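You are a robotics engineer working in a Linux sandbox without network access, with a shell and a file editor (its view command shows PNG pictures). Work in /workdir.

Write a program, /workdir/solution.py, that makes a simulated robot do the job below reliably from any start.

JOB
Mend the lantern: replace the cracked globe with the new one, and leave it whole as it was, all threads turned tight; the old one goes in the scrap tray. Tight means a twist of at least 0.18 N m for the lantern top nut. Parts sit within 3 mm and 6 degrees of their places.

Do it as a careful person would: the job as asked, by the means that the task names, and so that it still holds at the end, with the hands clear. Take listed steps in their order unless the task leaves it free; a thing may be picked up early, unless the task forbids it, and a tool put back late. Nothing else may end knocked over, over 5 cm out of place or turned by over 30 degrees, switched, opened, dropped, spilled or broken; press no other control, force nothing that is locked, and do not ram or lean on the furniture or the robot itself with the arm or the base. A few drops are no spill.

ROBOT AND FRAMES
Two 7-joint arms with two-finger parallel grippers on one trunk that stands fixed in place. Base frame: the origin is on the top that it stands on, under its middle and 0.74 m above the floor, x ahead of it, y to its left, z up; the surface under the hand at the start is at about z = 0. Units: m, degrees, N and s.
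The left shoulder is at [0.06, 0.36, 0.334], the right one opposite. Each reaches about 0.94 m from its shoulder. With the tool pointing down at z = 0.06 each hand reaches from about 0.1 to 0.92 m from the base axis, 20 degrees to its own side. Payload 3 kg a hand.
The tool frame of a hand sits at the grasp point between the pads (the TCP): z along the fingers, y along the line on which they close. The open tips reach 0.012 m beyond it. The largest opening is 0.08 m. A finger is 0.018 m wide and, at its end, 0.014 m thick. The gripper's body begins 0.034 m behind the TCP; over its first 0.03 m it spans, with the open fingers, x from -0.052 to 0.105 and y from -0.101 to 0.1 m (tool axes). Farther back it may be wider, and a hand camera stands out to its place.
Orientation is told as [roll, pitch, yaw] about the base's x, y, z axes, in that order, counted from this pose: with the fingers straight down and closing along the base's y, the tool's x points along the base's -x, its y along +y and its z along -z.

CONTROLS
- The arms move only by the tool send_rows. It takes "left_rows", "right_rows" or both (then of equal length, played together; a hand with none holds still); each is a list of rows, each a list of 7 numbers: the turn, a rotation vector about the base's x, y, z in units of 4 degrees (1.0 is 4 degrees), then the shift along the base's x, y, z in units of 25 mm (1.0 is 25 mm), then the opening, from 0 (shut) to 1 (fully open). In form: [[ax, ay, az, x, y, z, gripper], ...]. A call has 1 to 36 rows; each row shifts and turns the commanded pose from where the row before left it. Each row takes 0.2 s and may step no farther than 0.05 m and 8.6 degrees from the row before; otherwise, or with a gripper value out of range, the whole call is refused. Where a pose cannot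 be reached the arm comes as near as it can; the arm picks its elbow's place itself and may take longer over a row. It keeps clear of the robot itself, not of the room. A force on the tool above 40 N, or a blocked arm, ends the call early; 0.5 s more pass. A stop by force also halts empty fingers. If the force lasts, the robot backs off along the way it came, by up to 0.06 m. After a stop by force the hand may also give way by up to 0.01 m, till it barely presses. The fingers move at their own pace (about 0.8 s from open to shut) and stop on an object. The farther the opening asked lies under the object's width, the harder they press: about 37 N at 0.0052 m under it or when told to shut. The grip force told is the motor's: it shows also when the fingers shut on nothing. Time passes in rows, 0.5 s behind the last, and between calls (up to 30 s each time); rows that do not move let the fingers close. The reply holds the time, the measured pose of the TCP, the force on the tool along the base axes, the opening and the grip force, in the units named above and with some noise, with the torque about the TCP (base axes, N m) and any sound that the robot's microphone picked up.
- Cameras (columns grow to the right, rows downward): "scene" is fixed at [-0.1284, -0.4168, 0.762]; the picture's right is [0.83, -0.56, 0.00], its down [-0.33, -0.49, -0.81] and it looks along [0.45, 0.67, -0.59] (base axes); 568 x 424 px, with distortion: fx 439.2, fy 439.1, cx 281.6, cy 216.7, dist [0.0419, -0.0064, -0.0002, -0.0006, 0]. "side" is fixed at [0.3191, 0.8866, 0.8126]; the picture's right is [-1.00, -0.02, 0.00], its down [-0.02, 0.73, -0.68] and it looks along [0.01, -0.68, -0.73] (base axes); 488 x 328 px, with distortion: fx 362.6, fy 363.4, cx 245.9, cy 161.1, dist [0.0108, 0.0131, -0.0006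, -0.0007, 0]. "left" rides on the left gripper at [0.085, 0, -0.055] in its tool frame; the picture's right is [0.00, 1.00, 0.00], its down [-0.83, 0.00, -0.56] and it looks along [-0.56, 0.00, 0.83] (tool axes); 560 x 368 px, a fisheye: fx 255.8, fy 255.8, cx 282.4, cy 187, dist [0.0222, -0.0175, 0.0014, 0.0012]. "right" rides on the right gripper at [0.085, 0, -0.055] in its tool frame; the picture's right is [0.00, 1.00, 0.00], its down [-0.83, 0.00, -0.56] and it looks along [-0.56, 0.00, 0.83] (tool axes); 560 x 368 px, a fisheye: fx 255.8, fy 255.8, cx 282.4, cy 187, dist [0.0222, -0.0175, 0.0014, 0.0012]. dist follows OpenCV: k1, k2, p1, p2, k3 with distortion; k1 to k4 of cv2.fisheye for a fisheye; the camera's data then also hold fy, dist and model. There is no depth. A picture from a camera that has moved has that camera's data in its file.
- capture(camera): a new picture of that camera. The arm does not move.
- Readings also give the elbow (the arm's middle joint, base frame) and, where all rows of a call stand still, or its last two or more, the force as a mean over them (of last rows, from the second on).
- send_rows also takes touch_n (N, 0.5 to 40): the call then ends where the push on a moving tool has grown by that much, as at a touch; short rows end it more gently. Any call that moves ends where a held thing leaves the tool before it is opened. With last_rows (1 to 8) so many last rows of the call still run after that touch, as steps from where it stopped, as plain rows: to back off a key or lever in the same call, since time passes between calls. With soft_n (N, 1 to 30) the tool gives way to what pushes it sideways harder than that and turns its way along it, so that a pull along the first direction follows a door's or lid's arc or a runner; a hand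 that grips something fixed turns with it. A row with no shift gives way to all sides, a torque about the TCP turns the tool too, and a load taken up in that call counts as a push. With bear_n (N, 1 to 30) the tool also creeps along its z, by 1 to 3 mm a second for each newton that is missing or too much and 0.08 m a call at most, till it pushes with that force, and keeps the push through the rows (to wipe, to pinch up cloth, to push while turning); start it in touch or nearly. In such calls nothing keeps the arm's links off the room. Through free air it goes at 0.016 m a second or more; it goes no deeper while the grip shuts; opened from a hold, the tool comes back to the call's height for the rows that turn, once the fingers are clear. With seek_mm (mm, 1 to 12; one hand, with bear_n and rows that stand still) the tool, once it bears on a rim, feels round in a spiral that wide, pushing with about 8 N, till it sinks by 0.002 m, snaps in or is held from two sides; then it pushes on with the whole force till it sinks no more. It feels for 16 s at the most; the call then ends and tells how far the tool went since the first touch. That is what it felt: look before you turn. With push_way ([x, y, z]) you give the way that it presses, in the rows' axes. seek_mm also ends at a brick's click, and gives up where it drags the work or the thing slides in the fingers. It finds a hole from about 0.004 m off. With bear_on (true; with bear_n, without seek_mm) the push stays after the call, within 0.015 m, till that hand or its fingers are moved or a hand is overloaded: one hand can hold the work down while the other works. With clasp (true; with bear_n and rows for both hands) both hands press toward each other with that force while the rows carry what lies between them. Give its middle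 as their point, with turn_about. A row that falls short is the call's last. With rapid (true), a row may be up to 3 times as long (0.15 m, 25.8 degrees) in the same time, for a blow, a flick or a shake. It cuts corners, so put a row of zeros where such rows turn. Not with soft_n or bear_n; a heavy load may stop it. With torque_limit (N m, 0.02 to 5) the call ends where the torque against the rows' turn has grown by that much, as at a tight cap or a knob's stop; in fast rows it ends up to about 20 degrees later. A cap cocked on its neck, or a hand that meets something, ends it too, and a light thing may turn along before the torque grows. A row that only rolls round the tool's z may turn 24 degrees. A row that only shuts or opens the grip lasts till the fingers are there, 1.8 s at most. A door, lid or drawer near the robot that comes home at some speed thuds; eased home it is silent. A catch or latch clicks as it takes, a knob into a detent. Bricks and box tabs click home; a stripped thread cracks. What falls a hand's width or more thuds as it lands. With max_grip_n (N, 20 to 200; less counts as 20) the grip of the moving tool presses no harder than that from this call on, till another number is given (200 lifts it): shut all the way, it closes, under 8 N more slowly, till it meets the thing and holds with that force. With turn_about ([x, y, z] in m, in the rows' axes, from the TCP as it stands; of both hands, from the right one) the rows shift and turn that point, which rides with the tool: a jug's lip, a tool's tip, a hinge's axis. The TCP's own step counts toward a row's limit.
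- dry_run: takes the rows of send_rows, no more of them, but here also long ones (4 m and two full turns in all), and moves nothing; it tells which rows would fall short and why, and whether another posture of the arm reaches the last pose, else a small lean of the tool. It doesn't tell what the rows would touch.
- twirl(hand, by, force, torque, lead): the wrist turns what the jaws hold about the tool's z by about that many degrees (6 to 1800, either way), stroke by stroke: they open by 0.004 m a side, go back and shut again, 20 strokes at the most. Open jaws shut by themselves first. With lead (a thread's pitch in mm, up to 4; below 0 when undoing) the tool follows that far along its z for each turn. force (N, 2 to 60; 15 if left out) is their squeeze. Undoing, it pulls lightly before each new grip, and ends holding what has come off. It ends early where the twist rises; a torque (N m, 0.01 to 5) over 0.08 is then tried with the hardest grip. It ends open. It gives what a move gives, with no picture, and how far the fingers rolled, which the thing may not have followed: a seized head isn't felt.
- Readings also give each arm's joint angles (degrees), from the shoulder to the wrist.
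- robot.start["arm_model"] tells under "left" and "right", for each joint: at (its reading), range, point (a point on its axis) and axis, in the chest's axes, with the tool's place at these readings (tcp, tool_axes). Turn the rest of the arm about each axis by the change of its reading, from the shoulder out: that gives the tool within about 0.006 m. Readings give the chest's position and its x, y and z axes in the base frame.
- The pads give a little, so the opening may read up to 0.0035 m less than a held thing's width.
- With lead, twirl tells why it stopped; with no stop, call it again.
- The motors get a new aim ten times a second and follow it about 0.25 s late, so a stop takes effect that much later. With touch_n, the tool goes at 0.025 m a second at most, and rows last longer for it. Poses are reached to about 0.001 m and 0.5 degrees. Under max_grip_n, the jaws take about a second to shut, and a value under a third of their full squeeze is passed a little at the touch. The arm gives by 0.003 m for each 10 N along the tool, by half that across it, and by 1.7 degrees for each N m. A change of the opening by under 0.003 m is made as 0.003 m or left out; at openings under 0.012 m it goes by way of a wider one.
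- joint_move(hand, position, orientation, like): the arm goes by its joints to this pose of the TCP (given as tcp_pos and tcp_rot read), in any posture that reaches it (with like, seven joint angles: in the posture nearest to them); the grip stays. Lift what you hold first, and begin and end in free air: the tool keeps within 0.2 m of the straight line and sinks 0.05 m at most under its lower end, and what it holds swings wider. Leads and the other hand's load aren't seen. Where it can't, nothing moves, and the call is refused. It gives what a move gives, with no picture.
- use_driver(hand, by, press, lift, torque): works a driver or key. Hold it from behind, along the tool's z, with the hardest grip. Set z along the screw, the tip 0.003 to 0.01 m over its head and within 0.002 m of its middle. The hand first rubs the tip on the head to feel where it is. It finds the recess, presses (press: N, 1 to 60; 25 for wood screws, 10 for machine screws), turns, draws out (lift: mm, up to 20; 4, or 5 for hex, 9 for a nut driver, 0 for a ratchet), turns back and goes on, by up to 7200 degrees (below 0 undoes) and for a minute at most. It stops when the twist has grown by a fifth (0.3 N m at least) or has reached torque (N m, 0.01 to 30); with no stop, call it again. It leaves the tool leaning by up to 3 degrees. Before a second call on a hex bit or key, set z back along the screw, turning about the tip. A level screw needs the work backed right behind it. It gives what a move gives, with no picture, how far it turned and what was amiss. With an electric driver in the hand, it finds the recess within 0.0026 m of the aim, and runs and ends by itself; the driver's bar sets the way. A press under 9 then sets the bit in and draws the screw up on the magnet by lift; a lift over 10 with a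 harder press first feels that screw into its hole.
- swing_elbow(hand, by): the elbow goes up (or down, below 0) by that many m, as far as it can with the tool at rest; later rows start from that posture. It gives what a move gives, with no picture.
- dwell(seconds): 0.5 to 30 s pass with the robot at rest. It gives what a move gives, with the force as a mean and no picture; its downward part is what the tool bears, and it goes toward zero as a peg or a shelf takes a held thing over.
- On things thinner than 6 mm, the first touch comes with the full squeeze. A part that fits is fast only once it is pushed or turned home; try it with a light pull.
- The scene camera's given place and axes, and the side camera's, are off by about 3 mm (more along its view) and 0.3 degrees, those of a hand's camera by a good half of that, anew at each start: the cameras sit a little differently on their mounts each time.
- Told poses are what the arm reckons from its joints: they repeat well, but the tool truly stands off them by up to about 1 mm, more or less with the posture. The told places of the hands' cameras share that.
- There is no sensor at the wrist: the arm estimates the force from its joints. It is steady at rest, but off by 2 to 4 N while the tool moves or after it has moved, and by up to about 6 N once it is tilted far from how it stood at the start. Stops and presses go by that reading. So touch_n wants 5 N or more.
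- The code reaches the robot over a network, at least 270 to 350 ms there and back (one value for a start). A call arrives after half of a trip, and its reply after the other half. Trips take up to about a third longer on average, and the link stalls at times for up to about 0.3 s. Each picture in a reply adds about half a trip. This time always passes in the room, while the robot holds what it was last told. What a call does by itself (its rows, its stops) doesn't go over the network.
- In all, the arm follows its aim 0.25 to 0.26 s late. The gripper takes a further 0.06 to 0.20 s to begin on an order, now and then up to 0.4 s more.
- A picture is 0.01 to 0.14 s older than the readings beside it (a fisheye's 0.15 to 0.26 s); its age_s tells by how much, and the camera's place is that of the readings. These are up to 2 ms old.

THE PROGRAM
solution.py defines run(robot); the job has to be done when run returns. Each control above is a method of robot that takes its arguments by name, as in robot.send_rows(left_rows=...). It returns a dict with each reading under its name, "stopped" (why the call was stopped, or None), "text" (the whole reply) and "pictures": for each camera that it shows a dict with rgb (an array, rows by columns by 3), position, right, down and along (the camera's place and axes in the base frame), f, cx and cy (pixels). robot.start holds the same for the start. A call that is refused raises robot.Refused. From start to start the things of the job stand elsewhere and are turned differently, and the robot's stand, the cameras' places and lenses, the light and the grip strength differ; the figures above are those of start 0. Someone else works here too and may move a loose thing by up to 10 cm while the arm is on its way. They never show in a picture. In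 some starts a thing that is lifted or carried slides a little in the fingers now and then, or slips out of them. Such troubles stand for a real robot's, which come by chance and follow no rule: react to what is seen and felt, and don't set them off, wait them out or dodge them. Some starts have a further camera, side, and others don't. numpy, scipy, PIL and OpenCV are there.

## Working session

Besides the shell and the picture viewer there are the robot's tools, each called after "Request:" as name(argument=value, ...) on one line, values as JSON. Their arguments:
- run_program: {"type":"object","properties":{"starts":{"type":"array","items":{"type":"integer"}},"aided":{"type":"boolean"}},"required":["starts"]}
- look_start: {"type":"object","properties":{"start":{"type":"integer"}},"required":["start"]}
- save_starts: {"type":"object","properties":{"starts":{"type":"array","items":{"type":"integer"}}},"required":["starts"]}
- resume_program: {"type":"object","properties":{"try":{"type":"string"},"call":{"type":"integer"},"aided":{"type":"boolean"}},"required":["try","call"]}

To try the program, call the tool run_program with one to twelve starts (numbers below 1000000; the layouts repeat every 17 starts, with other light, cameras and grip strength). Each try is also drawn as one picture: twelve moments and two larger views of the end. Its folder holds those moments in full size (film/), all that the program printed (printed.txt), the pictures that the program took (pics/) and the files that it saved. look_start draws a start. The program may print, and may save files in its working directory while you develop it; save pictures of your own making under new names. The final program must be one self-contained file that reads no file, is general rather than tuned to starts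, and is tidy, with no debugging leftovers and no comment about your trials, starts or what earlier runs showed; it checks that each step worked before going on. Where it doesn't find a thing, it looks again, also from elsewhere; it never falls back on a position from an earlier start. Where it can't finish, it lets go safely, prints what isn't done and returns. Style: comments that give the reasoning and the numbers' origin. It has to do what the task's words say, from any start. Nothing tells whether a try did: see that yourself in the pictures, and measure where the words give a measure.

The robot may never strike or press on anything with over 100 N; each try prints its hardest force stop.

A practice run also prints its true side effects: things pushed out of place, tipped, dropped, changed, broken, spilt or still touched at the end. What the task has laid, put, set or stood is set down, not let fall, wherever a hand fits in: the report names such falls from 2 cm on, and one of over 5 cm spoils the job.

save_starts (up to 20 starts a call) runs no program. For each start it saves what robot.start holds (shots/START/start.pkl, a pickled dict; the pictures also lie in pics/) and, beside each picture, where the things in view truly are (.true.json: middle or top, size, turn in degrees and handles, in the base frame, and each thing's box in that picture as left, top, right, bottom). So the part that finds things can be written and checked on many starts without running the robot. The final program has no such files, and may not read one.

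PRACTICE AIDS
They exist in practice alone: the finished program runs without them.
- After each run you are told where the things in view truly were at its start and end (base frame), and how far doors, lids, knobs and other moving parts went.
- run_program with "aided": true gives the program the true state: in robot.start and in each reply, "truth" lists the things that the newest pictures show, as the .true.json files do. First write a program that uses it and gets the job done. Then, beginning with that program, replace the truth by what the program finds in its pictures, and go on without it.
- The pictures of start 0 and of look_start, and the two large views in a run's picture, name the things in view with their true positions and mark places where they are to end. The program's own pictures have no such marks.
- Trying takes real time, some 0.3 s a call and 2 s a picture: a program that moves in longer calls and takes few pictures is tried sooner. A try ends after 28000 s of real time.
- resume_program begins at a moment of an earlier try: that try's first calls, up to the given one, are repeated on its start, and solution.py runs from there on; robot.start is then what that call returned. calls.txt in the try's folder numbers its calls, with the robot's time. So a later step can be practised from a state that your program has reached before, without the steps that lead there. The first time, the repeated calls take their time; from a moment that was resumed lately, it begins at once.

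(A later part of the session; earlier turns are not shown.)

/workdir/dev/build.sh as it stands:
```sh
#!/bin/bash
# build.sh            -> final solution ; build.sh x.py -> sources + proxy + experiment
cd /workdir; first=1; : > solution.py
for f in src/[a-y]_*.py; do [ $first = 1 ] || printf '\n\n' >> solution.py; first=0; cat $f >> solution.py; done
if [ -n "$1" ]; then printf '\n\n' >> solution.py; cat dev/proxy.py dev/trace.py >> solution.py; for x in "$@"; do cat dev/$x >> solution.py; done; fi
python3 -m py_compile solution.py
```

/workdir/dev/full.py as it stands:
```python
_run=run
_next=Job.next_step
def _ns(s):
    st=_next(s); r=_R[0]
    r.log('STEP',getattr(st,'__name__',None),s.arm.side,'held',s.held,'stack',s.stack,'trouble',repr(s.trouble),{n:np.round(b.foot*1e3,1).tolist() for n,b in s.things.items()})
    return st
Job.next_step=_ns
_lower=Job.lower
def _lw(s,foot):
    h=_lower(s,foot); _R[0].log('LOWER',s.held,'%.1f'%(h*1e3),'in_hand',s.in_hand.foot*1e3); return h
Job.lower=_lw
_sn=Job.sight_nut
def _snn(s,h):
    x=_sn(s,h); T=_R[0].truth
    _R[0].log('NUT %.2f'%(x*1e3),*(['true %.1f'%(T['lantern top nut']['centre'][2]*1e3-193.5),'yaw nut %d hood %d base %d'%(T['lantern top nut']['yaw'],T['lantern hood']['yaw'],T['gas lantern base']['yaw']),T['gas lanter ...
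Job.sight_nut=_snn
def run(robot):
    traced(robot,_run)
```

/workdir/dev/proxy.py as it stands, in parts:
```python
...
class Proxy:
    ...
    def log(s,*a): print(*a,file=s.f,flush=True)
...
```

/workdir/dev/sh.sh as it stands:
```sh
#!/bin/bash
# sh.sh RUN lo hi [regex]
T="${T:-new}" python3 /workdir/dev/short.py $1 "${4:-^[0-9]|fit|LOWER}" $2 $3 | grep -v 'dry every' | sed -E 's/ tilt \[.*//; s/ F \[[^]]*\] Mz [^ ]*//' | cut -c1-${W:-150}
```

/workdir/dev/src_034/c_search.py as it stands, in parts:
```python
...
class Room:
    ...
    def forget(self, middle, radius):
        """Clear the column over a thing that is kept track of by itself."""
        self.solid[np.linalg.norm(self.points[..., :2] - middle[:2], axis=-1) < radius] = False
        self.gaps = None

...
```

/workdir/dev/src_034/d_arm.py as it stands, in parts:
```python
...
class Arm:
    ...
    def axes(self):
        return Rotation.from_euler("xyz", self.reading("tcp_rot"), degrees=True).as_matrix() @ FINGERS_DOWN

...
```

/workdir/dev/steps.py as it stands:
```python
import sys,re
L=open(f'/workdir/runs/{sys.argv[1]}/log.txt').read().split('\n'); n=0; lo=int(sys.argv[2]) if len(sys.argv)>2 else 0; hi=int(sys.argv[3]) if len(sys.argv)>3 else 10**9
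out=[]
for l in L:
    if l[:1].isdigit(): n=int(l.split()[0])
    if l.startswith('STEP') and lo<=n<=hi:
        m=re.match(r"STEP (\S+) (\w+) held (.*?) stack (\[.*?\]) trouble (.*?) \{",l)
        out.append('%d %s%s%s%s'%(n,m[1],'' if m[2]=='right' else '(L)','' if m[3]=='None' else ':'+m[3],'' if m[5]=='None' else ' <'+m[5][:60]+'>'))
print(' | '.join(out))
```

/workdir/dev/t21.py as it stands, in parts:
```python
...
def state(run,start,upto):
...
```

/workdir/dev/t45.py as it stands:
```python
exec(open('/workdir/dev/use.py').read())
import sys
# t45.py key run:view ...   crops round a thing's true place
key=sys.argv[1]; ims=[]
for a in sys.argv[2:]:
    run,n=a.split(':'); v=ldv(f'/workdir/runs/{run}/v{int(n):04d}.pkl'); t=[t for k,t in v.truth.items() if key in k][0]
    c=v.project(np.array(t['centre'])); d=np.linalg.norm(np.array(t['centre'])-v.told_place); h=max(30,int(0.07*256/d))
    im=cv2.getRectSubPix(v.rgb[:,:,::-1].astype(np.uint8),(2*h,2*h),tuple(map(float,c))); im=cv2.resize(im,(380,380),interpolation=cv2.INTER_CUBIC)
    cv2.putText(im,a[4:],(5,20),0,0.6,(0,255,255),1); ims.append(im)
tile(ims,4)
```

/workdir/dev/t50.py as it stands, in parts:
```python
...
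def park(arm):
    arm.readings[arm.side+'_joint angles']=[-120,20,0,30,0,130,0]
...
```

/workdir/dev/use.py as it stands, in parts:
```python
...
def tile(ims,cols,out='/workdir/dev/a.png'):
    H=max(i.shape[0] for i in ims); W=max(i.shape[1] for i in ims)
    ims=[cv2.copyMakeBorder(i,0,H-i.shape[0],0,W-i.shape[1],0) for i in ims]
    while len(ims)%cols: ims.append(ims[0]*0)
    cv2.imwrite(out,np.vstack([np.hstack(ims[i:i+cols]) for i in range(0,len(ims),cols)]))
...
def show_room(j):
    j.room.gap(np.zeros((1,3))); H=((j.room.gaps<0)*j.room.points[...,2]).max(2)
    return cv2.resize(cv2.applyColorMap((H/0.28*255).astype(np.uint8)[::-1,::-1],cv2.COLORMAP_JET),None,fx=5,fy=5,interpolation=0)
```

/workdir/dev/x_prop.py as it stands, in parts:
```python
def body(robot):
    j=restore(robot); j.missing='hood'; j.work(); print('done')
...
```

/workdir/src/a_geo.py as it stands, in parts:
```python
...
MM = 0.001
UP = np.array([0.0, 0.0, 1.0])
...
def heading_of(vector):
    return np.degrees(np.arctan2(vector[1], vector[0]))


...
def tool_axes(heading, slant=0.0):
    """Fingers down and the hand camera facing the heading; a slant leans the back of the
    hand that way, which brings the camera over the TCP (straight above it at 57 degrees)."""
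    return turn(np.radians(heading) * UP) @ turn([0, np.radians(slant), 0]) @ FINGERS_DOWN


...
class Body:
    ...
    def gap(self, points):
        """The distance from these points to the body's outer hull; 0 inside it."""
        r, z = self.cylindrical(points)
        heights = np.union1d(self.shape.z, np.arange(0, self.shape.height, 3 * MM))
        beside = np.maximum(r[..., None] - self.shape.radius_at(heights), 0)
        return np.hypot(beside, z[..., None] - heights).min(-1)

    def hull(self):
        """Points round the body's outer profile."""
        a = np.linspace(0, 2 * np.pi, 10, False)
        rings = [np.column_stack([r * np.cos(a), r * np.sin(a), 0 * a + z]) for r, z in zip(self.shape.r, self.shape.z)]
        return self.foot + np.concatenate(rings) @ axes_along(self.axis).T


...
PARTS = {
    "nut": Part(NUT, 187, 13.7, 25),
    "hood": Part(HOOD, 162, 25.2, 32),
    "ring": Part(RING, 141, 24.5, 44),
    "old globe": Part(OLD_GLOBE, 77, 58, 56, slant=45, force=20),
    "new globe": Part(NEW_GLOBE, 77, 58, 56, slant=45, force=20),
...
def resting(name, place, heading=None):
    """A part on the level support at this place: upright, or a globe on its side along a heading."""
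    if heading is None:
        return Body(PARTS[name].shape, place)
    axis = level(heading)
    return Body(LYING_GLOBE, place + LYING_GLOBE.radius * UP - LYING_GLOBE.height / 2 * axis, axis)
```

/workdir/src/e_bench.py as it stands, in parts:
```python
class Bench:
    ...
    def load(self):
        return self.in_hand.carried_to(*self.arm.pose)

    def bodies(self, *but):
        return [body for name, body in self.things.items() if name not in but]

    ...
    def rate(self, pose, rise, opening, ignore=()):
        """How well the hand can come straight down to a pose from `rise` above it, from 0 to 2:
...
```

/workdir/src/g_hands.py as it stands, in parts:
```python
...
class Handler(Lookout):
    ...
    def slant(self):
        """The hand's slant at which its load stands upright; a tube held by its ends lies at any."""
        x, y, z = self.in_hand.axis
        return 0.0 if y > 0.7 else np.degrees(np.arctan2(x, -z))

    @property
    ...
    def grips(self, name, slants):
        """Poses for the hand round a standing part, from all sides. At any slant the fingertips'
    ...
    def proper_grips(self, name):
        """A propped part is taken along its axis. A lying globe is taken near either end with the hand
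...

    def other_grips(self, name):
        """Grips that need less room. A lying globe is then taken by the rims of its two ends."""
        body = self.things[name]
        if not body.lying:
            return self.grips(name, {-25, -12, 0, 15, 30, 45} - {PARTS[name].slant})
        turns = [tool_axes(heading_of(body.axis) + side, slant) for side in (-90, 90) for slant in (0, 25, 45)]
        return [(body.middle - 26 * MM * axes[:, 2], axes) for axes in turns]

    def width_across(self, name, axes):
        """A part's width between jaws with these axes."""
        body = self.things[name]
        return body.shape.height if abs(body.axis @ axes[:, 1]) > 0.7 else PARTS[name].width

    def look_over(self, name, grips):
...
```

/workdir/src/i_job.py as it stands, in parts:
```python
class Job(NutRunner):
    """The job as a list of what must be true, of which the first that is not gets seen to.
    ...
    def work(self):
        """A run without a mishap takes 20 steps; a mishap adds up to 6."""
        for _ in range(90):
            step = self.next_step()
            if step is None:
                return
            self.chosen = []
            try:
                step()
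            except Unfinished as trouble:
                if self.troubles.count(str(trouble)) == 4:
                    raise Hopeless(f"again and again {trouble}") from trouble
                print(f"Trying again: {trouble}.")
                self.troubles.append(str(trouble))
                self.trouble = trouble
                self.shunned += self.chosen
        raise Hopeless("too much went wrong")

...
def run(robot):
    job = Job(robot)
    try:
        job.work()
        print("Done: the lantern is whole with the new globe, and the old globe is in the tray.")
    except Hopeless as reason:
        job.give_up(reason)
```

```bash
cd /workdir; python3 - <<'E'
def sub(f,a,b):
    s=open(f).read(); assert s.count(a)==1,(f,a,s.count(a)); open(f,'w').write(s.replace(a,b))
sub('src/g_hands.py','for slant in (0, 25, 45)]\n        return [(body.middle - 26','for slant in range(-15, 46, 10)]\n        return [(body.middle - 26')
E
python3 dev/t50.py 036 lying 30
cat > dev/t51.py <<'E'
exec(open('/workdir/dev/t50.py').read().rsplit("if __name__",1)[0])
_o=Job.other_grips
def og(s,name):
    g=_o(s,name); b=s.things[name]
    if b.lying: g+=[(b.middle+d*way+0.004*UP,tool_axes(heading_of(way),sl)) for way in (b.axis,-b.axis) for sl in (-20,0,15,30) for d in (-0.02,0.02)]
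    return g
Job.other_grips=og
exec('if __name__'+open('/workdir/dev/t50.py').read().rsplit("if __name__",1)[1])
E
python3 dev/t51.py 036 lying 30; for n in hood ring nut 'new globe'; do echo $n; python3 dev/t50.py 036 "$n" 15; done
```

```text
0.08 46 0.54
0.11 105 0.72
0.14 97 0.76
0.17 112 0.72
0.08 46 0.65
0.11 105 0.78
0.14 97 0.87
0.17 112 0.82
hood
0.08 5 1.00
0.11 62 0.81
0.14 59 0.90
0.17 54 0.91
ring
0.08 24 0.58
0.11 63 0.84
0.14 51 0.84
0.17 42 0.86
nut
0.08 40 0.42
0.11 54 0.78
0.14 45 0.76
0.17 41 0.80
new globe
0.08 28 0.68
0.11 58 0.90
0.14 52 0.92
0.17 42 0.88
```

```bash
cd /workdir; cat > dev/t52.py <<'E'
exec(open('/workdir/dev/t51.py').read().rsplit("exec('if __name__",1)[0])
# map of places where a part has no grip
def mp(run):
    L=open(f'/workdir/runs/{run}/log.txt').read().split('\n'); n=0
    for l in L:
        if l[:1].isdigit(): n=int(l.split()[0])
        if l.startswith('STEP scrap'): got=n
    start=int(run.split('start')[1]); j=state(run,start,got+16); j.stack=[]; j.held=None
    j.things.pop('new globe',None); j.room.forget(j.lantern,0.08); im=show_room(j); rng=np.random.default_rng(0)
    px=lambda p:(int((120-(p[1]+0.75)/0.0125)*5+2),int((95-(p[0]+0.2)/0.0125)*5+2))
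    for k,b in j.things.items(): cv2.circle(im,px(b.foot),int(b.shape.radius*400),(255,255,255),1)
    for x in np.arange(-0.24,0.241,0.03):
      for y in np.arange(-0.24,0.241,0.03):
        name=sys.argv[2]; p=j.lantern*[1,1,0]+[x,y,0]
        b=resting('new globe',p,rng.uniform(0,180)) if name=='lying' else resting(name,p); name='new globe' if name=='lying' else name
        h=b.hull()
        if min([j.room.gap(h).min()]+[o.gap(h).min() for o in j.bodies(name)])<0.002: continue
        j.things[name]=b; ok=[]
        for _ in range(2):
            park(j.other); op=min(PARTS[name].width+0.026,0.08)
            ok.append(any(j.rate(g,0.05,op,[name])>0 for g in j.proper_grips(name)+j.other_grips(name)))
            j.arm,j.other=j.other,j.arm
        cv2.circle(im,px(p),3,(0,255,0) if any(ok) else (255,0,255),-1)
    return im[100:420,100:480]
runs=[r.split('/')[-2] for r in sorted(glob.glob('/workdir/runs/%s_start*/fits.pkl'%sys.argv[1]))][:8]
with Pool(2) as p: tile(p.map(mp,runs),4)
E
time python3 dev/t52.py 036 lying
```

```text
real	1m32.466s
user	2m54.095s
sys	0m2.673s
```

View /workdir/dev/a.png

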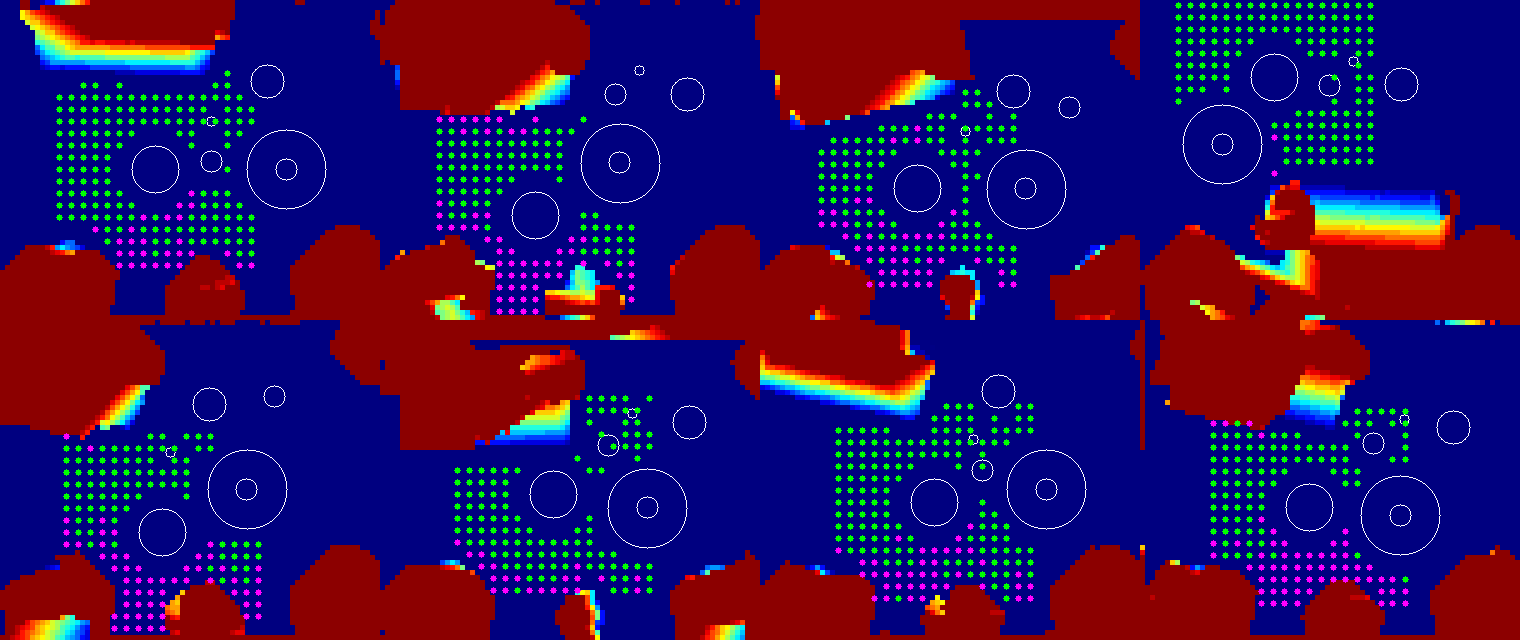

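```bash
cd /workdir; python3 - <<'E'
def sub(f,a,b):
    s=open(f).read(); assert s.count(a)==1,(f,a,s.count(a)); open(f,'w').write(s.replace(a,b))
s=open('src/g_hands.py').read()
a=s.index('    def other_grips'); b=s.index('    def width_across')
s=s[:a]+'''    def other_grips(self, name):
        """Grips that need less room. A lying globe is then taken by the rims of its two ends, or
        across with the hand more upright."""
        body = self.things[name]
        if not body.lying:
            return self.grips(name, {-25, -12, 0, 15, 30, 45} - {PARTS[name].slant})
        along = heading_of(body.axis)
        by_ends = [tool_axes(along + side, slant) for side in (-90, 90) for slant in range(-15, 46, 10)]
        across = [tool_axes(along + side, slant) for side in (0, 180) for slant in (-20, 0, 15, 30)]
        return ([(body.middle - 26 * MM * axes[:, 2], axes) for axes in by_ends]
                + [(body.middle + off * body.axis + 4 * MM * UP, axes) for axes in across for off in (-0.02, 0.02)])

'''+s[b:]
open('src/g_hands.py','w').write(s)
sub('src/g_hands.py','''        """The hand's slant at which its load stands upright; a tube held by its ends lies at any."""
        x, y, z = self.in_hand.axis
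        return 0.0 if y > 0.7 else np.degrees(np.arctan2(x, -z))
''','''        """The hand's slant for setting its load down: upright, unless the hand would have to lean too
        far for that. A tube held by its ends lies at any slant."""
        x, y, z = self.in_hand.axis
        slant = 0.0 if y > 0.7 else np.degrees(np.arctan2(x, -z))
        return slant if abs(slant) < 54 else slant - 90 * np.sign(slant)
''')
E
for r in 227 228 229; do grep -B4 "passed its limit" runs/036_start$r/log.txt | grep '^[0-9]' | cut -c1-250; echo; done
```

```text
141 t184.0 send_rows r 1  [0.2032, 0.0983, 0.2476] [-0.2, 0.3, -17.3] F [-0.3, 0.7, 0.4] Mz 0.07 w 0.042 0.1 q [3, -13, 69, 137, 17, 49, 77] 
142 t186.4 send_rows r 8 {'touch_n': 8} [0.2027, 0.0981, 0.208] [-0.2, 0.3, -17.2] F [-1.6, -1.1, -0.1] Mz 0.04 w 0.042 0.1 q [-5, -3, 77, 140, 5, 41, 86] 
143 t187.6 send_rows r 1 {'max_grip_n': 200} [0.2026, 0.0979, 0.208] [-0.2, 0.3, -17.3] F [-2.1, -3.2, 0.6] Mz 0.07 w 0.0244 40.2 q [-5, -4, 77, 140, 6, 41, 86] 
144 t189.0 send_rows r 3  [0.2035, 0.1014, 0.2085] [-0.6, 0.3, -17.3] F [-5.2, -12.7, 30.6] Mz 0.08 w 0.0243 39.7 q [-6, -1, 79, 139, 1, 42, 89] 
145 t192.6 send_rows r 31  [0.2035, 0.1035, 0.2087] [0.3, 0.5, 84.9] F [-1.1, -3.2, 3.8] Mz 0.05 w 0.024 40.0 q [-9, 1, 82, 138, -1, 42, -11] stopped in row 15 (right hand): the force on the tool passed its limit at 42 N (the readings are from after 

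632 t1033.8 send_rows r 1  [0.3092, 0.0759, 0.2064] [0.1, -0.3, 23.2] F [-2.0, -2.7, 15.4] Mz 0.03 w 0.0241 32.0 q [58, 3, 2, 136, 0, 41, 37] 
633 t1034.8 send_rows r 1  [0.3091, 0.0758, 0.2063] [0.1, -0.4, 16.4] F [-1.2, -2.3, 13.2] Mz 0.03 w 0.0241 31.8 q [58, 3, 2, 136, 0, 41, 44] 
634 t1035.9 send_rows r 1  [0.3092, 0.0758, 0.2063] [0.1, -0.3, 9.4] F [-0.5, -2.1, 13.9] Mz -0.02 w 0.0241 32.0 q [58, 3, 2, 136, 0, 41, 51] 
635 t1036.9 send_rows r 1  [0.3092, 0.0759, 0.2063] [0.1, -0.2, 2.1] F [-2.3, -2.3, 14.2] Mz 0.03 w 0.0241 32.2 q [58, 3, 2, 136, 0, 41, 58] 
636 t1038.2 send_rows r 1  [0.3092, 0.0759, 0.2064] [0.2, -0.3, -1.6] F [3.5, -0.6, -0.2] Mz 0.07 w 0.0241 31.9 q [58, 3, 2, 136, 0, 41, 62] stopped in row 1 (right hand): the force on the tool passed its limit at 40 N (the readings are from after th
647 t1054.1 send_rows r 1  [0.3101, 0.0765, 0.2472] [-0.1, -0.1, -119.8] F [2.6, 0.0, -1.7] Mz -0.06 w 0.0428 0.0 q [56, -1, 4, 134, 0, 48, -180] 
648 t1056.8 send_rows r 9 {'touch_n': 8} [0.3107, 0.0763, 0.2064] [-0.1, -0.1, -119.8] F [2.0, 0.4, -2.9] Mz 0.0 w 0.0428 0.0 q [55, 3, 5, 135, 0, 42, -180] 
649 t1058.2 send_rows r 1 {'max_grip_n': 32} [0.3102, 0.0767, 0.2065] [0.0, -0.1, -119.7] F [0.3, 1.5, -2.8] Mz 0.0 w 0.0248 31.9 q [55, 3, 5, 135, 0, 42, -180] 
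650 t1059.7 send_rows r 3  [0.3102, 0.0769, 0.2064] [-0.1, 0.1, -119.6] F [-3.9, -4.6, 15.3] Mz 0.01 w 0.0245 32.0 q [55, 3, 5, 136, 0, 42, -180] 
651 t1061.0 send_rows r 1  [0.3101, 0.0769, 0.2064] [-0.1, 0.4, -124.3] F [0.1, 0.0, -1.2] Mz -0.02 w 0.0248 32.4 q [55, 3, 5, 136, 0, 41, -175] stopped in row 1 (right hand): the force on the tool passed its limit at 40 N (the readings are from afte

166 t242.2 send_rows r 1  [0.2776, 0.0693, 0.2464] [0.0, 0.2, -26.0] F [0.1, 0.5, -1.5] Mz 0.09 w 0.0423 0.1 q [-9, -15, 72, 137, 19, 49, 75] 
167 t244.6 send_rows r 8 {'touch_n': 8} [0.2775, 0.0691, 0.2084] [0.0, 0.1, -26.4] F [0.4, 0.1, -1.0] Mz 0.01 w 0.0423 0.1 q [-20, -5, 83, 140, 8, 41, 84] 
168 t246.0 send_rows r 1 {'max_grip_n': 200} [0.2774, 0.0689, 0.2087] [-0.1, 0.2, -26.5] F [-1.1, -1.6, 0.7] Mz 0.0 w 0.0241 39.1 q [-19, -5, 83, 140, 8, 42, 84] 
169 t247.5 send_rows r 3  [0.28, 0.0719, 0.2093] [-0.7, 0.1, -26.5] F [-7.0, -10.2, 33.4] Mz -0.03 w 0.0241 38.9 q [-28, -4, 91, 138, 6, 42, 85] 
170 t250.4 send_rows r 31  [0.2804, 0.073, 0.2095] [-0.2, 0.5, 40.7] F [-2.7, -3.0, 2.9] Mz 0.02 w 0.0241 38.8 q [-29, -3, 92, 138, 5, 42, 19] stopped in row 10 (right hand): the force on the tool passed its limit at 43 N (the readings are from after
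```

```bash
cd /workdir; sed -i 's/self.troubles.count(str(trouble)) == 4/self.troubles.count(str(trouble)) == 6/' src/i_job.py; for s in $(seq 0 16); do python3 - <<E
import json,glob
T={}
for f in glob.glob('/workdir/shots/$s/**/*.true.json',recursive=True):
    d=json.load(open(f)); 
    for t in (d if isinstance(d,list) else d.get('things',[])):
        if t['name']=='new globe': T=t
print($s,{k:T.get(k) for k in ('centre','yaw','tilt')})
E
done; T=new dev/sh.sh 036_start233 440 620 capture | tr '\n' ';'; for r in runs/03[0-6]_*; do a=$(grep -m1 -o "'new': ([^)]*)" $r/log.txt); b=$(grep -o "'new': ([^)]*)" $r/log.txt | tail -1); case "$a" in *" 90)") echo $r $a $b;; esac; done
```

```text
0 {'centre': [0.209, 0.178, 0.035], 'yaw': -62.0, 'tilt': 0}
1 {'centre': [0.123, 0.197, 0.035], 'yaw': -84.0, 'tilt': 0}
2 {'centre': [0.336, 0.104, 0.035], 'yaw': -125.0, 'tilt': 0}
3 {'centre': [0.213, 0.275, 0.035], 'yaw': -71.0, 'tilt': 0}
4 {'centre': [0.218, 0.18, 0.035], 'yaw': -88.0, 'tilt': 0}
5 {'centre': [0.406, 0.009, 0.035], 'yaw': 64.0, 'tilt': 0}
6 {'centre': [0.283, 0.17, 0.035], 'yaw': -72.0, 'tilt': 0}
7 {'centre': [0.272, 0.202, 0.035], 'yaw': -60.0, 'tilt': 0}
8 {'centre': [0.436, 0.154, 0.035], 'yaw': -110.0, 'tilt': 0}
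9 {'centre': [0.383, 0.065, 0.035], 'yaw': -108.0, 'tilt': 0}
10 {'centre': [0.245, 0.342, 0.035], 'yaw': -81.0, 'tilt': 0}
11 {'centre': [0.415, 0.283, 0.035], 'yaw': -75.0, 'tilt': 0}
12 {'centre': [0.486, 0.175, 0.028], 'yaw': -11.0, 'tilt': 90}
13 {'centre': [0.295, 0.15, 0.035], 'yaw': -65.0, 'tilt': 0}
14 {'centre': [0.267, 0.216, 0.035], 'yaw': -122.0, 'tilt': 0}
15 {'centre': [0.382, 0.15, 0.035], 'yaw': -93.0, 'tilt': 0}
16 {'centre': [0.41, 0.208, 0.035], 'yaw': -98.0, 'tilt': 0}
440 new: (486, 175, 28, -11, 90);446 new: (486, 175, 28, -11, 90);451 new: (485, 175, 28, -10, 90);462 new: (487, 175, 28, -10, 90);466 new: (487, 175, 28, -10, 90);470 new: (487, 175, 28, -10, 90);474 new: (487, 175, 28, -10, 90);480 new: (487, 175, 28, -10, 90);484 new: (487, 175, 28, -10, 90);488 new: (487, 175, 28, -10, 90);492 new: (487, 175, 28, -10, 90);498 new: (487, 175, 28, -10, 90);503 new: (487, 176, 28, -10, 90);511 new: (372, 159, 56, -7, 89);516 new: (356, 159, 28, -1, 90);523 new: (356, 159, 28, -1, 90);528 new: (355, 159, 28, -1, 90);537 new: (374, 159, 63, 73, 179);542 new: (375, 157, 35, 74, 180);548 new: (375, 157, 35, 74, 180);552 new: (375, 157, 35, 74, 180);565 new: (194, 138, 254, 14, 180);571 new: (194, 139, 112, 15, 180);579 new: (194, 139, 112, 15, 180);583 new: (194, 139, 112, 15, 180);590 new: (194, 139, 112, 15, 180);596 new: (194, 140, 112, 15, 180);602 new: (194, 140, 112, 15, 180);606 new: (194, 140, 112, 15, 180);619 new: (194, 140, 112, 15, 180);runs/030_start97 'new': (486, 175, 28, -11, 90) 'new': (204, 153, 112, -8, 180)
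runs/034_start216 'new': (486, 175, 28, -11, 90) 'new': (202, 142, 112, -18, 180)
runs/036_start233 'new': (486, 175, 28, -11, 90) 'new': (189, 143, 112, 9, 180)
```

```bash
cd /workdir; python3 dev/t45.py 'new globe' 036_start233:446 036_start233:451 036_start233:498 036_start233:503 036_start233:516 036_start233:528 036_start233:542 036_start232:$(grep ' capture ' runs/036_start232/log.txt | awk -v n=$(python3 dev/steps.py 036_start232 | grep -o '[0-9]* seat:new' | head -1 | cut -d' ' -f1) '$1<n-4{k=$1}END{print k}')
```

```text
(no output)
```

View /workdir/dev/a.png

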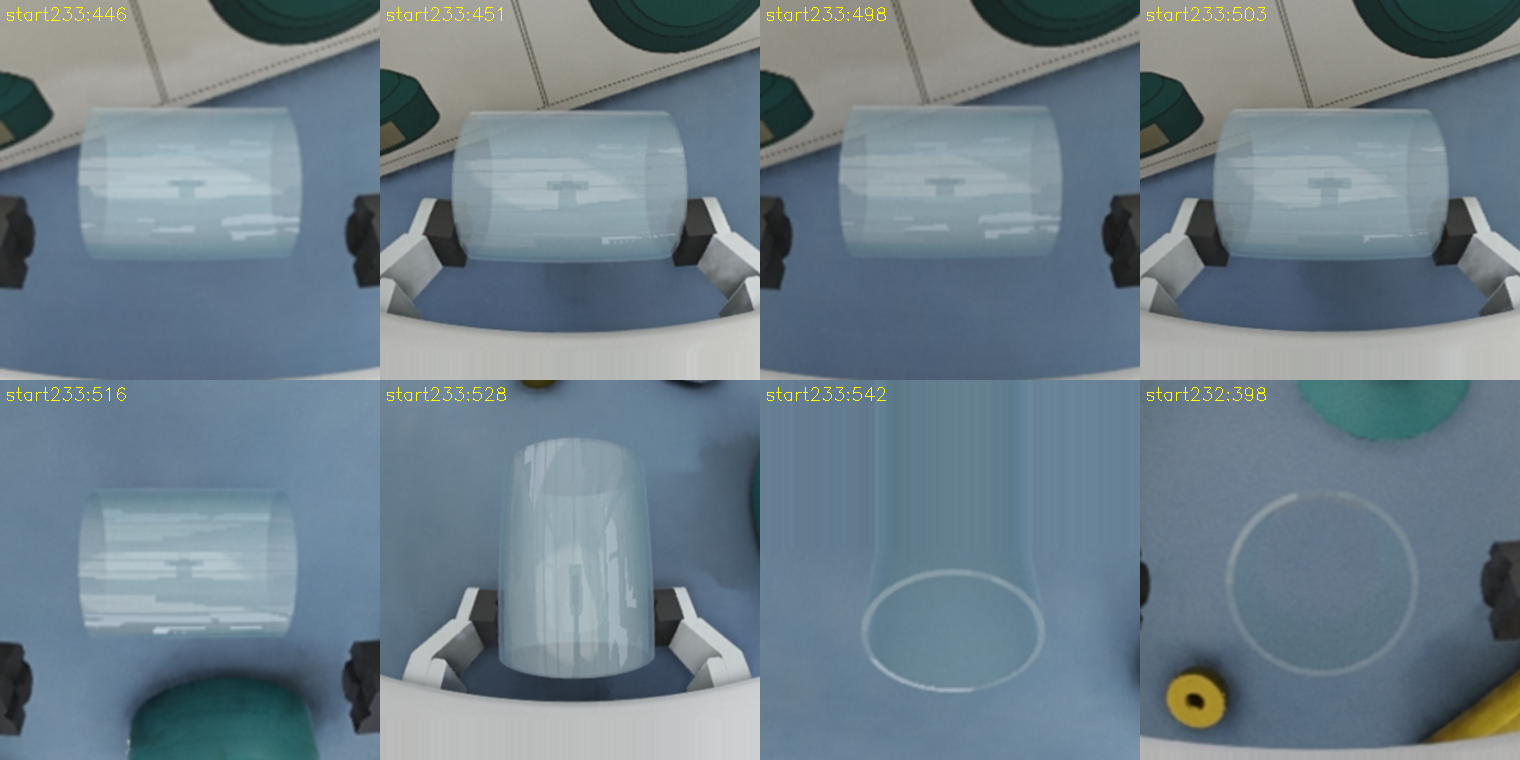

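```bash
cd /workdir; python3 dev/lint.py; dev/build.sh full.py
```

```text
(no output)
```

Request:
run_program(starts=[223,234,235,236,237,238,239,240,241,242,243,244], aided=true)

```text
start 223: the program ran to its end; ended at 1413 s after 917 calls; force stops 0; side effects: none; picture: runs/037_start223/film.png
truly, at the start (base frame, m): gas lantern base middle [0.207, 0.118, 0.099], turned -153.0 degrees; new globe middle [0.336, 0.104, 0.035], turned -125.0 degrees; lantern hood middle [0.207, 0.118, 0.174], turned -153.0 degrees; lantern top nut middle [0.207, 0.118, 0.193], turned -153.0 degrees; cracked globe middle [0.207, 0.118, 0.112], turned -153.0 degrees; scrap tray top [0.336, -0.091, 0.004], turned -63.0 degrees; leaflet middle [0.596, 0.244, 0.133], turned -94.0 degrees
truly, at the end (base frame, m): gas lantern base middle [0.211, 0.119, 0.099], turned -153.0 degrees; new globe middle [0.211, 0.118, 0.112], turned 82.0 degrees; lantern hood middle [0.211, 0.118, 0.174], turned -152.0 degrees; lantern top nut middle [0.211, 0.119, 0.193], turned -135.0 degrees; cracked globe middle [0.335, -0.094, 0.039], turned -171.0 degrees; scrap tray top [0.336, -0.091, 0.004], turned -63.0 degrees; scrap tray middle [0.336, -0.091, 0.015], turned -63.0 degrees
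Trying again: the nut slipped out of the fingers.
Trying again: the nut slipped out of the fingers.
The nut is tight: it stood a twist of 0.30 and then of 0.34 N m.
Done: the lantern is whole with the new globe, and the old globe is in the tray.

start 234: the program ran to its end; ended at 1596 s after 1087 calls; force stops 0; side effects: none; picture: runs/037_start234/film.png
truly, at the start (base frame, m): gas lantern base middle [0.202, 0.092, 0.099], turned -93.0 degrees; new globe middle [0.295, 0.15, 0.035], turned -65.0 degrees; lantern hood middle [0.202, 0.092, 0.174], turned -93.0 degrees; lantern top nut middle [0.202, 0.092, 0.193], turned -93.0 degrees; cracked globe middle [0.202, 0.092, 0.112], turned -93.0 degrees; scrap tray top [0.352, -0.135, 0.004], turned 110.0 degrees; leaflet middle [0.561, 0.239, 0.133], turned -70.0 degrees
truly, at the end (base frame, m): gas lantern base middle [0.198, 0.092, 0.099], turned -96.0 degrees; new globe middle [0.198, 0.092, 0.112], turned -63.0 degrees; vent ring middle [0.198, 0.092, 0.151], turned 37.0 degrees; lantern hood middle [0.198, 0.092, 0.174], turned -97.0 degrees; lantern top nut middle [0.198, 0.092, 0.193], turned 165.0 degrees; cracked globe middle [0.353, -0.138, 0.039], turned -127.0 degrees; scrap tray top [0.352, -0.135, 0.004], turned 110.0 degrees; scrap tray middle [0.352, -0.135, 0.015], turned 110.0 degrees; leaflet middle [0.561, 0.239, 0.133], turned -70.0 degrees
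The nut is tight: it stood a twist of 0.29 and then of 0.30 N m.
Done: the lantern is whole with the new globe, and the old globe is in the tray.

start 235: the program ran to its end; ended at 1293 s after 832 calls; force stops 0; side effects: none; picture: runs/037_start235/film.png
truly, at the start (base frame, m): gas lantern base middle [0.236, 0.13, 0.099], turned -114.0 degrees; new globe middle [0.267, 0.216, 0.035], turned -122.0 degrees; vent ring middle [0.236, 0.13, 0.152], turned -114.0 degrees; lantern hood middle [0.236, 0.13, 0.174], turned -114.0 degrees; lantern top nut middle [0.236, 0.13, 0.193], turned -114.0 degrees; cracked globe middle [0.236, 0.13, 0.112], turned -114.0 degrees; scrap tray top [0.22, -0.21, 0.004], turned -90.0 degrees; leaflet middle [0.516, 0.277, 0.133], turned -98.0 degrees
truly, at the end (base frame, m): gas lantern base middle [0.243, 0.15, 0.099], turned -108.0 degrees; new globe middle [0.242, 0.151, 0.112], turned 137.0 degrees; vent ring middle [0.243, 0.151, 0.151], turned -108.0 degrees; lantern hood middle [0.243, 0.151, 0.174], turned -113.0 degrees; lantern top nut middle [0.243, 0.15, 0.193], turned 177.0 degrees; cracked globe middle [0.225, -0.212, 0.039], turned -53.0 degrees; scrap tray top [0.22, -0.21, 0.004], turned -90.0 degrees; leaflet middle [0.516, 0.277, 0.133], turned -98.0 degrees
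The nut is tight: it stood a twist of 0.24 and then of 0.25 N m.
Done: the lantern is whole with the new globe, and the old globe is in the tray.

start 236: the program ran to its end; ended at 1222 s after 785 calls; force stops 1, the hardest at 41 N; side effects: none; picture: runs/037_start236/film.png
truly, at the start (base frame, m): gas lantern base middle [0.268, 0.079, 0.099], turned -134.0 degrees; new globe middle [0.382, 0.15, 0.035], turned -93.0 degrees; lantern hood middle [0.268, 0.079, 0.174], turned -134.0 degrees; lantern top nut middle [0.268, 0.079, 0.193], turned -134.0 degrees; cracked globe middle [0.268, 0.079, 0.112], turned -134.0 degrees; scrap tray top [0.316, -0.192, 0.004], turned -92.0 degrees; leaflet middle [0.651, 0.211, 0.133], turned -98.0 degrees
truly, at the end (base frame, m): gas lantern base middle [0.27, 0.079, 0.099], turned -136.0 degrees; new globe middle [0.27, 0.079, 0.112], turned -119.0 degrees; lantern hood middle [0.27, 0.079, 0.174], turned -138.0 degrees; lantern top nut middle [0.27, 0.079, 0.193], turned 25.0 degrees; cracked globe middle [0.314, -0.191, 0.039], turned -118.0 degrees; scrap tray top [0.316, -0.192, 0.004], turned -92.0 degrees; scrap tray middle [0.316, -0.192, 0.015], turned -92.0 degrees
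Trying again: the hand was stopped: the force on the tool passed its limit at 41 N (the readings are from after the stop).
The nut is tight: it stood a twist of 0.29 and then of 0.39 N m.
Done: the lantern is whole with the new globe, and the old globe is in the tray.

start 237: the program ran to its end; ended at 1193 s after 792 calls; force stops 0; side effects: none; picture: runs/037_start237/film.png
truly, at the start (base frame, m): gas lantern base middle [0.319, 0.116, 0.099], turned -140.0 degrees; new globe middle [0.41, 0.209, 0.035], turned -98.0 degrees; lantern hood middle [0.319, 0.116, 0.174], turned -140.0 degrees; lantern top nut middle [0.319, 0.116, 0.193], turned -140.0 degrees; cracked globe middle [0.319, 0.116, 0.112], turned -140.0 degrees; scrap tray top [0.32, -0.21, 0.004], turned -90.0 degrees; leaflet middle [0.666, 0.193, 0.133], turned -92.0 degrees
truly, at the end (base frame, m): gas lantern base middle [0.327, 0.137, 0.099], turned -135.0 degrees; new globe middle [0.327, 0.136, 0.112], turned -137.0 degrees; lantern hood middle [0.327, 0.137, 0.174], turned -120.0 degrees; lantern top nut middle [0.327, 0.137, 0.193], turned -157.0 degrees; cracked globe middle [0.319, -0.21, 0.039], turned -154.0 degrees; scrap tray top [0.32, -0.21, 0.004], turned -90.0 degrees; leaflet middle [0.666, 0.193, 0.133], turned -92.0 degrees
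The nut is tight: it stood a twist of 0.35 and then of 0.34 N m.
Done: the lantern is whole with the new globe, and the old globe is in the tray.

start 238: the program ran to its end; ended at 1172 s after 784 calls; force stops 1, the hardest at 40 N; side effects: none; picture: runs/037_start238/film.png
truly, at the start (base frame, m): gas lantern base middle [0.329, 0.187, 0.099], turned -11.0 degrees; new globe middle [0.209, 0.178, 0.035], turned -62.0 degrees; lantern hood middle [0.329, 0.187, 0.174], turned -11.0 degrees; lantern top nut middle [0.329, 0.187, 0.193], turned -11.0 degrees; cracked globe middle [0.329, 0.187, 0.112], turned -11.0 degrees; scrap tray top [0.27, -0.06, 0.004], turned -90.0 degrees; leaflet middle [0.567, 0.426, 0.133], turned -78.0 degrees
truly, at the end (base frame, m): gas lantern base middle [0.333, 0.196, 0.099], turned -6.0 degrees; new globe middle [0.333, 0.197, 0.112], turned -83.0 degrees; lantern hood middle [0.333, 0.196, 0.174], turned -1.0 degrees; lantern top nut middle [0.333, 0.196, 0.193], turned 49.0 degrees; cracked globe middle [0.273, -0.058, 0.039], turned 11.0 degrees; scrap tray top [0.27, -0.06, 0.004], turned -90.0 degrees; leaflet middle [0.567, 0.426, 0.133], turned -78.0 degrees; scrap tray middle [0.27, -0.06, 0.015], turned -90.0 degrees
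Trying again: the hand was stopped: the force on the tool passed its limit at 40 N (the readings are from after the stop).
The nut is tight: it stood a twist of 0.31 and then of 0.26 N m.
Done: the lantern is whole with the new globe, and the old globe is in the tray.

start 239: the program ran to its end; ended at 1147 s after 746 calls; force stops 1, the hardest at 45 N; side effects: none; picture: runs/037_start239/film.png
truly, at the start (base frame, m): gas lantern base middle [0.278, 0.078, 0.099], turned -42.0 degrees; new globe middle [0.123, 0.197, 0.035], turned -84.0 degrees; lantern hood middle [0.278, 0.078, 0.174], turned -42.0 degrees; lantern top nut middle [0.278, 0.078, 0.193], turned -42.0 degrees; cracked globe middle [0.278, 0.078, 0.112], turned -42.0 degrees; scrap tray top [0.27, -0.16, 0.004], turned -90.0 degrees; leaflet middle [0.607, 0.33, 0.133], turned -87.0 degrees
truly, at the end (base frame, m): gas lantern base middle [0.286, 0.081, 0.099], turned -44.0 degrees; new globe middle [0.287, 0.081, 0.112], turned -110.0 degrees; lantern hood middle [0.286, 0.08, 0.174], turned -51.0 degrees; lantern top nut middle [0.286, 0.081, 0.193], turned 36.0 degrees; cracked globe middle [0.27, -0.16, 0.039], turned -43.0 degrees; scrap tray top [0.27, -0.16, 0.004], turned -90.0 degrees; scrap tray middle [0.27, -0.16, 0.015], turned -90.0 degrees
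Trying again: the hand was stopped: the force on the tool passed its limit at 45 N (the readings are from after the stop).
The nut is tight: it stood a twist of 0.31 and then of 0.30 N m.
Done: the lantern is whole with the new globe, and the old globe is in the tray.

start 240: the program ran to its end; ended at 1326 s after 798 calls; force stops 0; side effects: none; picture: runs/037_start240/film.png
truly, at the start (base frame, m): gas lantern base middle [0.207, 0.118, 0.099], turned -153.0 degrees; new globe middle [0.336, 0.104, 0.035], turned -125.0 degrees; lantern hood middle [0.207, 0.118, 0.174], turned -153.0 degrees; lantern top nut middle [0.207, 0.118, 0.193], turned -153.0 degrees; cracked globe middle [0.207, 0.118, 0.112], turned -153.0 degrees; scrap tray top [0.336, -0.091, 0.004], turned -63.0 degrees; leaflet middle [0.596, 0.244, 0.133], turned -94.0 degrees; scrap tray middle [0.336, -0.091, 0.015], turned -63.0 degrees
truly, at the end (base frame, m): gas lantern base middle [0.208, 0.128, 0.099], turned -150.0 degrees; new globe middle [0.207, 0.128, 0.112], turned -162.0 degrees; lantern hood middle [0.208, 0.128, 0.174], turned -149.0 degrees; lantern top nut middle [0.208, 0.128, 0.193], turned -148.0 degrees; cracked globe middle [0.336, -0.092, 0.039], turned 169.0 degrees; scrap tray top [0.336, -0.091, 0.004], turned -63.0 degrees; scrap tray middle [0.336, -0.091, 0.015], turned -63.0 degrees
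The nut is tight: it stood a twist of 0.33 and then of 0.46 N m.
Done: the lantern is whole with the new globe, and the old globe is in the tray.

start 241: the program ran to its end; ended at 1026 s after 690 calls; force stops 0; side effects: none; picture: runs/037_start241/film.png
truly, at the start (base frame, m): gas lantern base middle [0.378, 0.156, 0.099], turned -60.0 degrees; new globe middle [0.214, 0.275, 0.035], turned -71.0 degrees; lantern hood middle [0.378, 0.156, 0.174], turned -60.0 degrees; lantern top nut middle [0.378, 0.156, 0.193], turned -60.0 degrees; cracked globe middle [0.378, 0.156, 0.112], turned -60.0 degrees; scrap tray top [0.27, -0.06, 0.004], turned -90.0 degrees; leaflet middle [0.595, 0.45, 0.133], turned -95.0 degrees
truly, at the end (base frame, m): gas lantern base middle [0.384, 0.172, 0.099], turned -61.0 degrees; new globe middle [0.384, 0.172, 0.112], turned 48.0 degrees; lantern hood middle [0.384, 0.172, 0.174], turned -60.0 degrees; lantern top nut middle [0.384, 0.172, 0.193], turned -82.0 degrees; cracked globe middle [0.271, -0.063, 0.039], turned -81.0 degrees; scrap tray top [0.27, -0.06, 0.004], turned -90.0 degrees; scrap tray middle [0.27, -0.06, 0.015], turned -90.0 degrees; leaflet middle [0.595, 0.45, 0.133], turned -95.0 degrees
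The nut is tight: it stood a twist of 0.30 and then of 0.28 N m.
Done: the lantern is whole with the new globe, and the old globe is in the tray.

start 242: the program ran to its end; ended at 1307 s after 856 calls; force stops 0; side effects: none; picture: runs/037_start242/film.png
truly, at the start (base frame, m): gas lantern base middle [0.275, 0.11, 0.099], turned -62.0 degrees; new globe middle [0.218, 0.18, 0.035], turned -88.0 degrees; vent ring middle [0.275, 0.11, 0.152], turned -62.0 degrees; lantern hood middle [0.275, 0.11, 0.174], turned -62.0 degrees; lantern top nut middle [0.275, 0.11, 0.193], turned -62.0 degrees; cracked globe middle [0.275, 0.11, 0.112], turned -62.0 degrees; scrap tray top [0.27, -0.16, 0.004], turned -90.0 degrees; leaflet middle [0.562, 0.245, 0.133], turned -77.0 degrees
truly, at the end (base frame, m): gas lantern base middle [0.275, 0.111, 0.099], turned -62.0 degrees; new globe middle [0.275, 0.112, 0.112], turned -157.0 degrees; vent ring middle [0.274, 0.111, 0.151], turned -45.0 degrees; lantern hood middle [0.274, 0.111, 0.174], turned -45.0 degrees; lantern top nut middle [0.275, 0.111, 0.193], turned 1.0 degrees; cracked globe middle [0.273, -0.162, 0.039], turned -83.0 degrees; scrap tray top [0.27, -0.16, 0.004], turned -90.0 degrees; leaflet middle [0.562, 0.245, 0.133], turned -77.0 degrees; scrap tray middle [0.27, -0.16, 0.015], turned -90.0 degrees
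The nut is tight: it stood a twist of 0.31 and then of 0.28 N m.
Done: the lantern is whole with the new globe, and the old globe is in the tray.

start 243: the program ran to its end; ended at 1709 s after 1194 calls; force stops 0; side effects: none; picture: runs/037_start243/film.png
truly, at the start (base frame, m): gas lantern base middle [0.548, 0.17, 0.099], turned 25.0 degrees; new globe middle [0.406, 0.009, 0.035], turned 64.0 degrees; lantern hood middle [0.548, 0.17, 0.174], turned 25.0 degrees; lantern top nut middle [0.548, 0.17, 0.193], turned 25.0 degrees; cracked globe middle [0.548, 0.17, 0.112], turned 25.0 degrees; scrap tray top [0.38, 0.31, 0.004], turned 90.0 degrees; scrap tray middle [0.38, 0.31, 0.015], turned 90.0 degrees
truly, at the end (base frame, m): gas lantern base middle [0.551, 0.168, 0.099], turned 28.0 degrees; new globe middle [0.551, 0.168, 0.112], turned 85.0 degrees; lantern hood middle [0.551, 0.168, 0.174], turned 35.0 degrees; lantern top nut middle [0.551, 0.168, 0.193], turned -29.0 degrees; cracked globe middle [0.381, 0.298, 0.039], turned 52.0 degrees; scrap tray top [0.38, 0.31, 0.004], turned 90.0 degrees; scrap tray middle [0.38, 0.31, 0.015], turned 90.0 degrees
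Trying again: the right hand finds no clear way to [0.38 0.3  0.06].
Trying again: the ring is not where it was.
The nut is tight: it stood a twist of 0.27 and then of 0.30 N m.
Done: the lantern is whole with the new globe, and the old globe is in the tray.

start 244: the program ran to its end; ended at 1201 s after 786 calls; force stops 1, the hardest at 41 N; side effects: none; picture: runs/037_start244/film.png
truly, at the start (base frame, m): gas lantern base middle [0.197, 0.097, 0.099], turned -111.0 degrees; new globe middle [0.283, 0.17, 0.035], turned -72.0 degrees; vent ring middle [0.197, 0.097, 0.152], turned -111.0 degrees; lantern hood middle [0.197, 0.097, 0.174], turned -111.0 degrees; lantern top nut middle [0.197, 0.097, 0.193], turned -111.0 degrees; cracked globe middle [0.197, 0.097, 0.112], turned -111.0 degrees; scrap tray top [0.32, -0.11, 0.004], turned -90.0 degrees; leaflet middle [0.61, 0.366, 0.133], turned -100.0 degrees; scrap tray middle [0.32, -0.11, 0.015], turned -90.0 degrees
truly, at the end (base frame, m): gas lantern base middle [0.206, 0.102, 0.099], turned -115.0 degrees; new globe middle [0.207, 0.102, 0.112], turned -154.0 degrees; lantern hood middle [0.207, 0.102, 0.174], turned -130.0 degrees; lantern top nut middle [0.206, 0.102, 0.193], turned 148.0 degrees; cracked globe middle [0.321, -0.11, 0.039], turned -124.0 degrees; scrap tray top [0.32, -0.11, 0.004], turned -90.0 degrees; scrap tray middle [0.32, -0.11, 0.015], turned -90.0 degrees
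Trying again: the hand was stopped: the force on the tool passed its limit at 41 N (the readings are from after the stop).
Trying again: the new globe is not where it was.
The nut is tight: it stood a twist of 0.25 and then of 0.29 N m.
Done: the lantern is whole with the new globe, and the old globe is in the tray.
```

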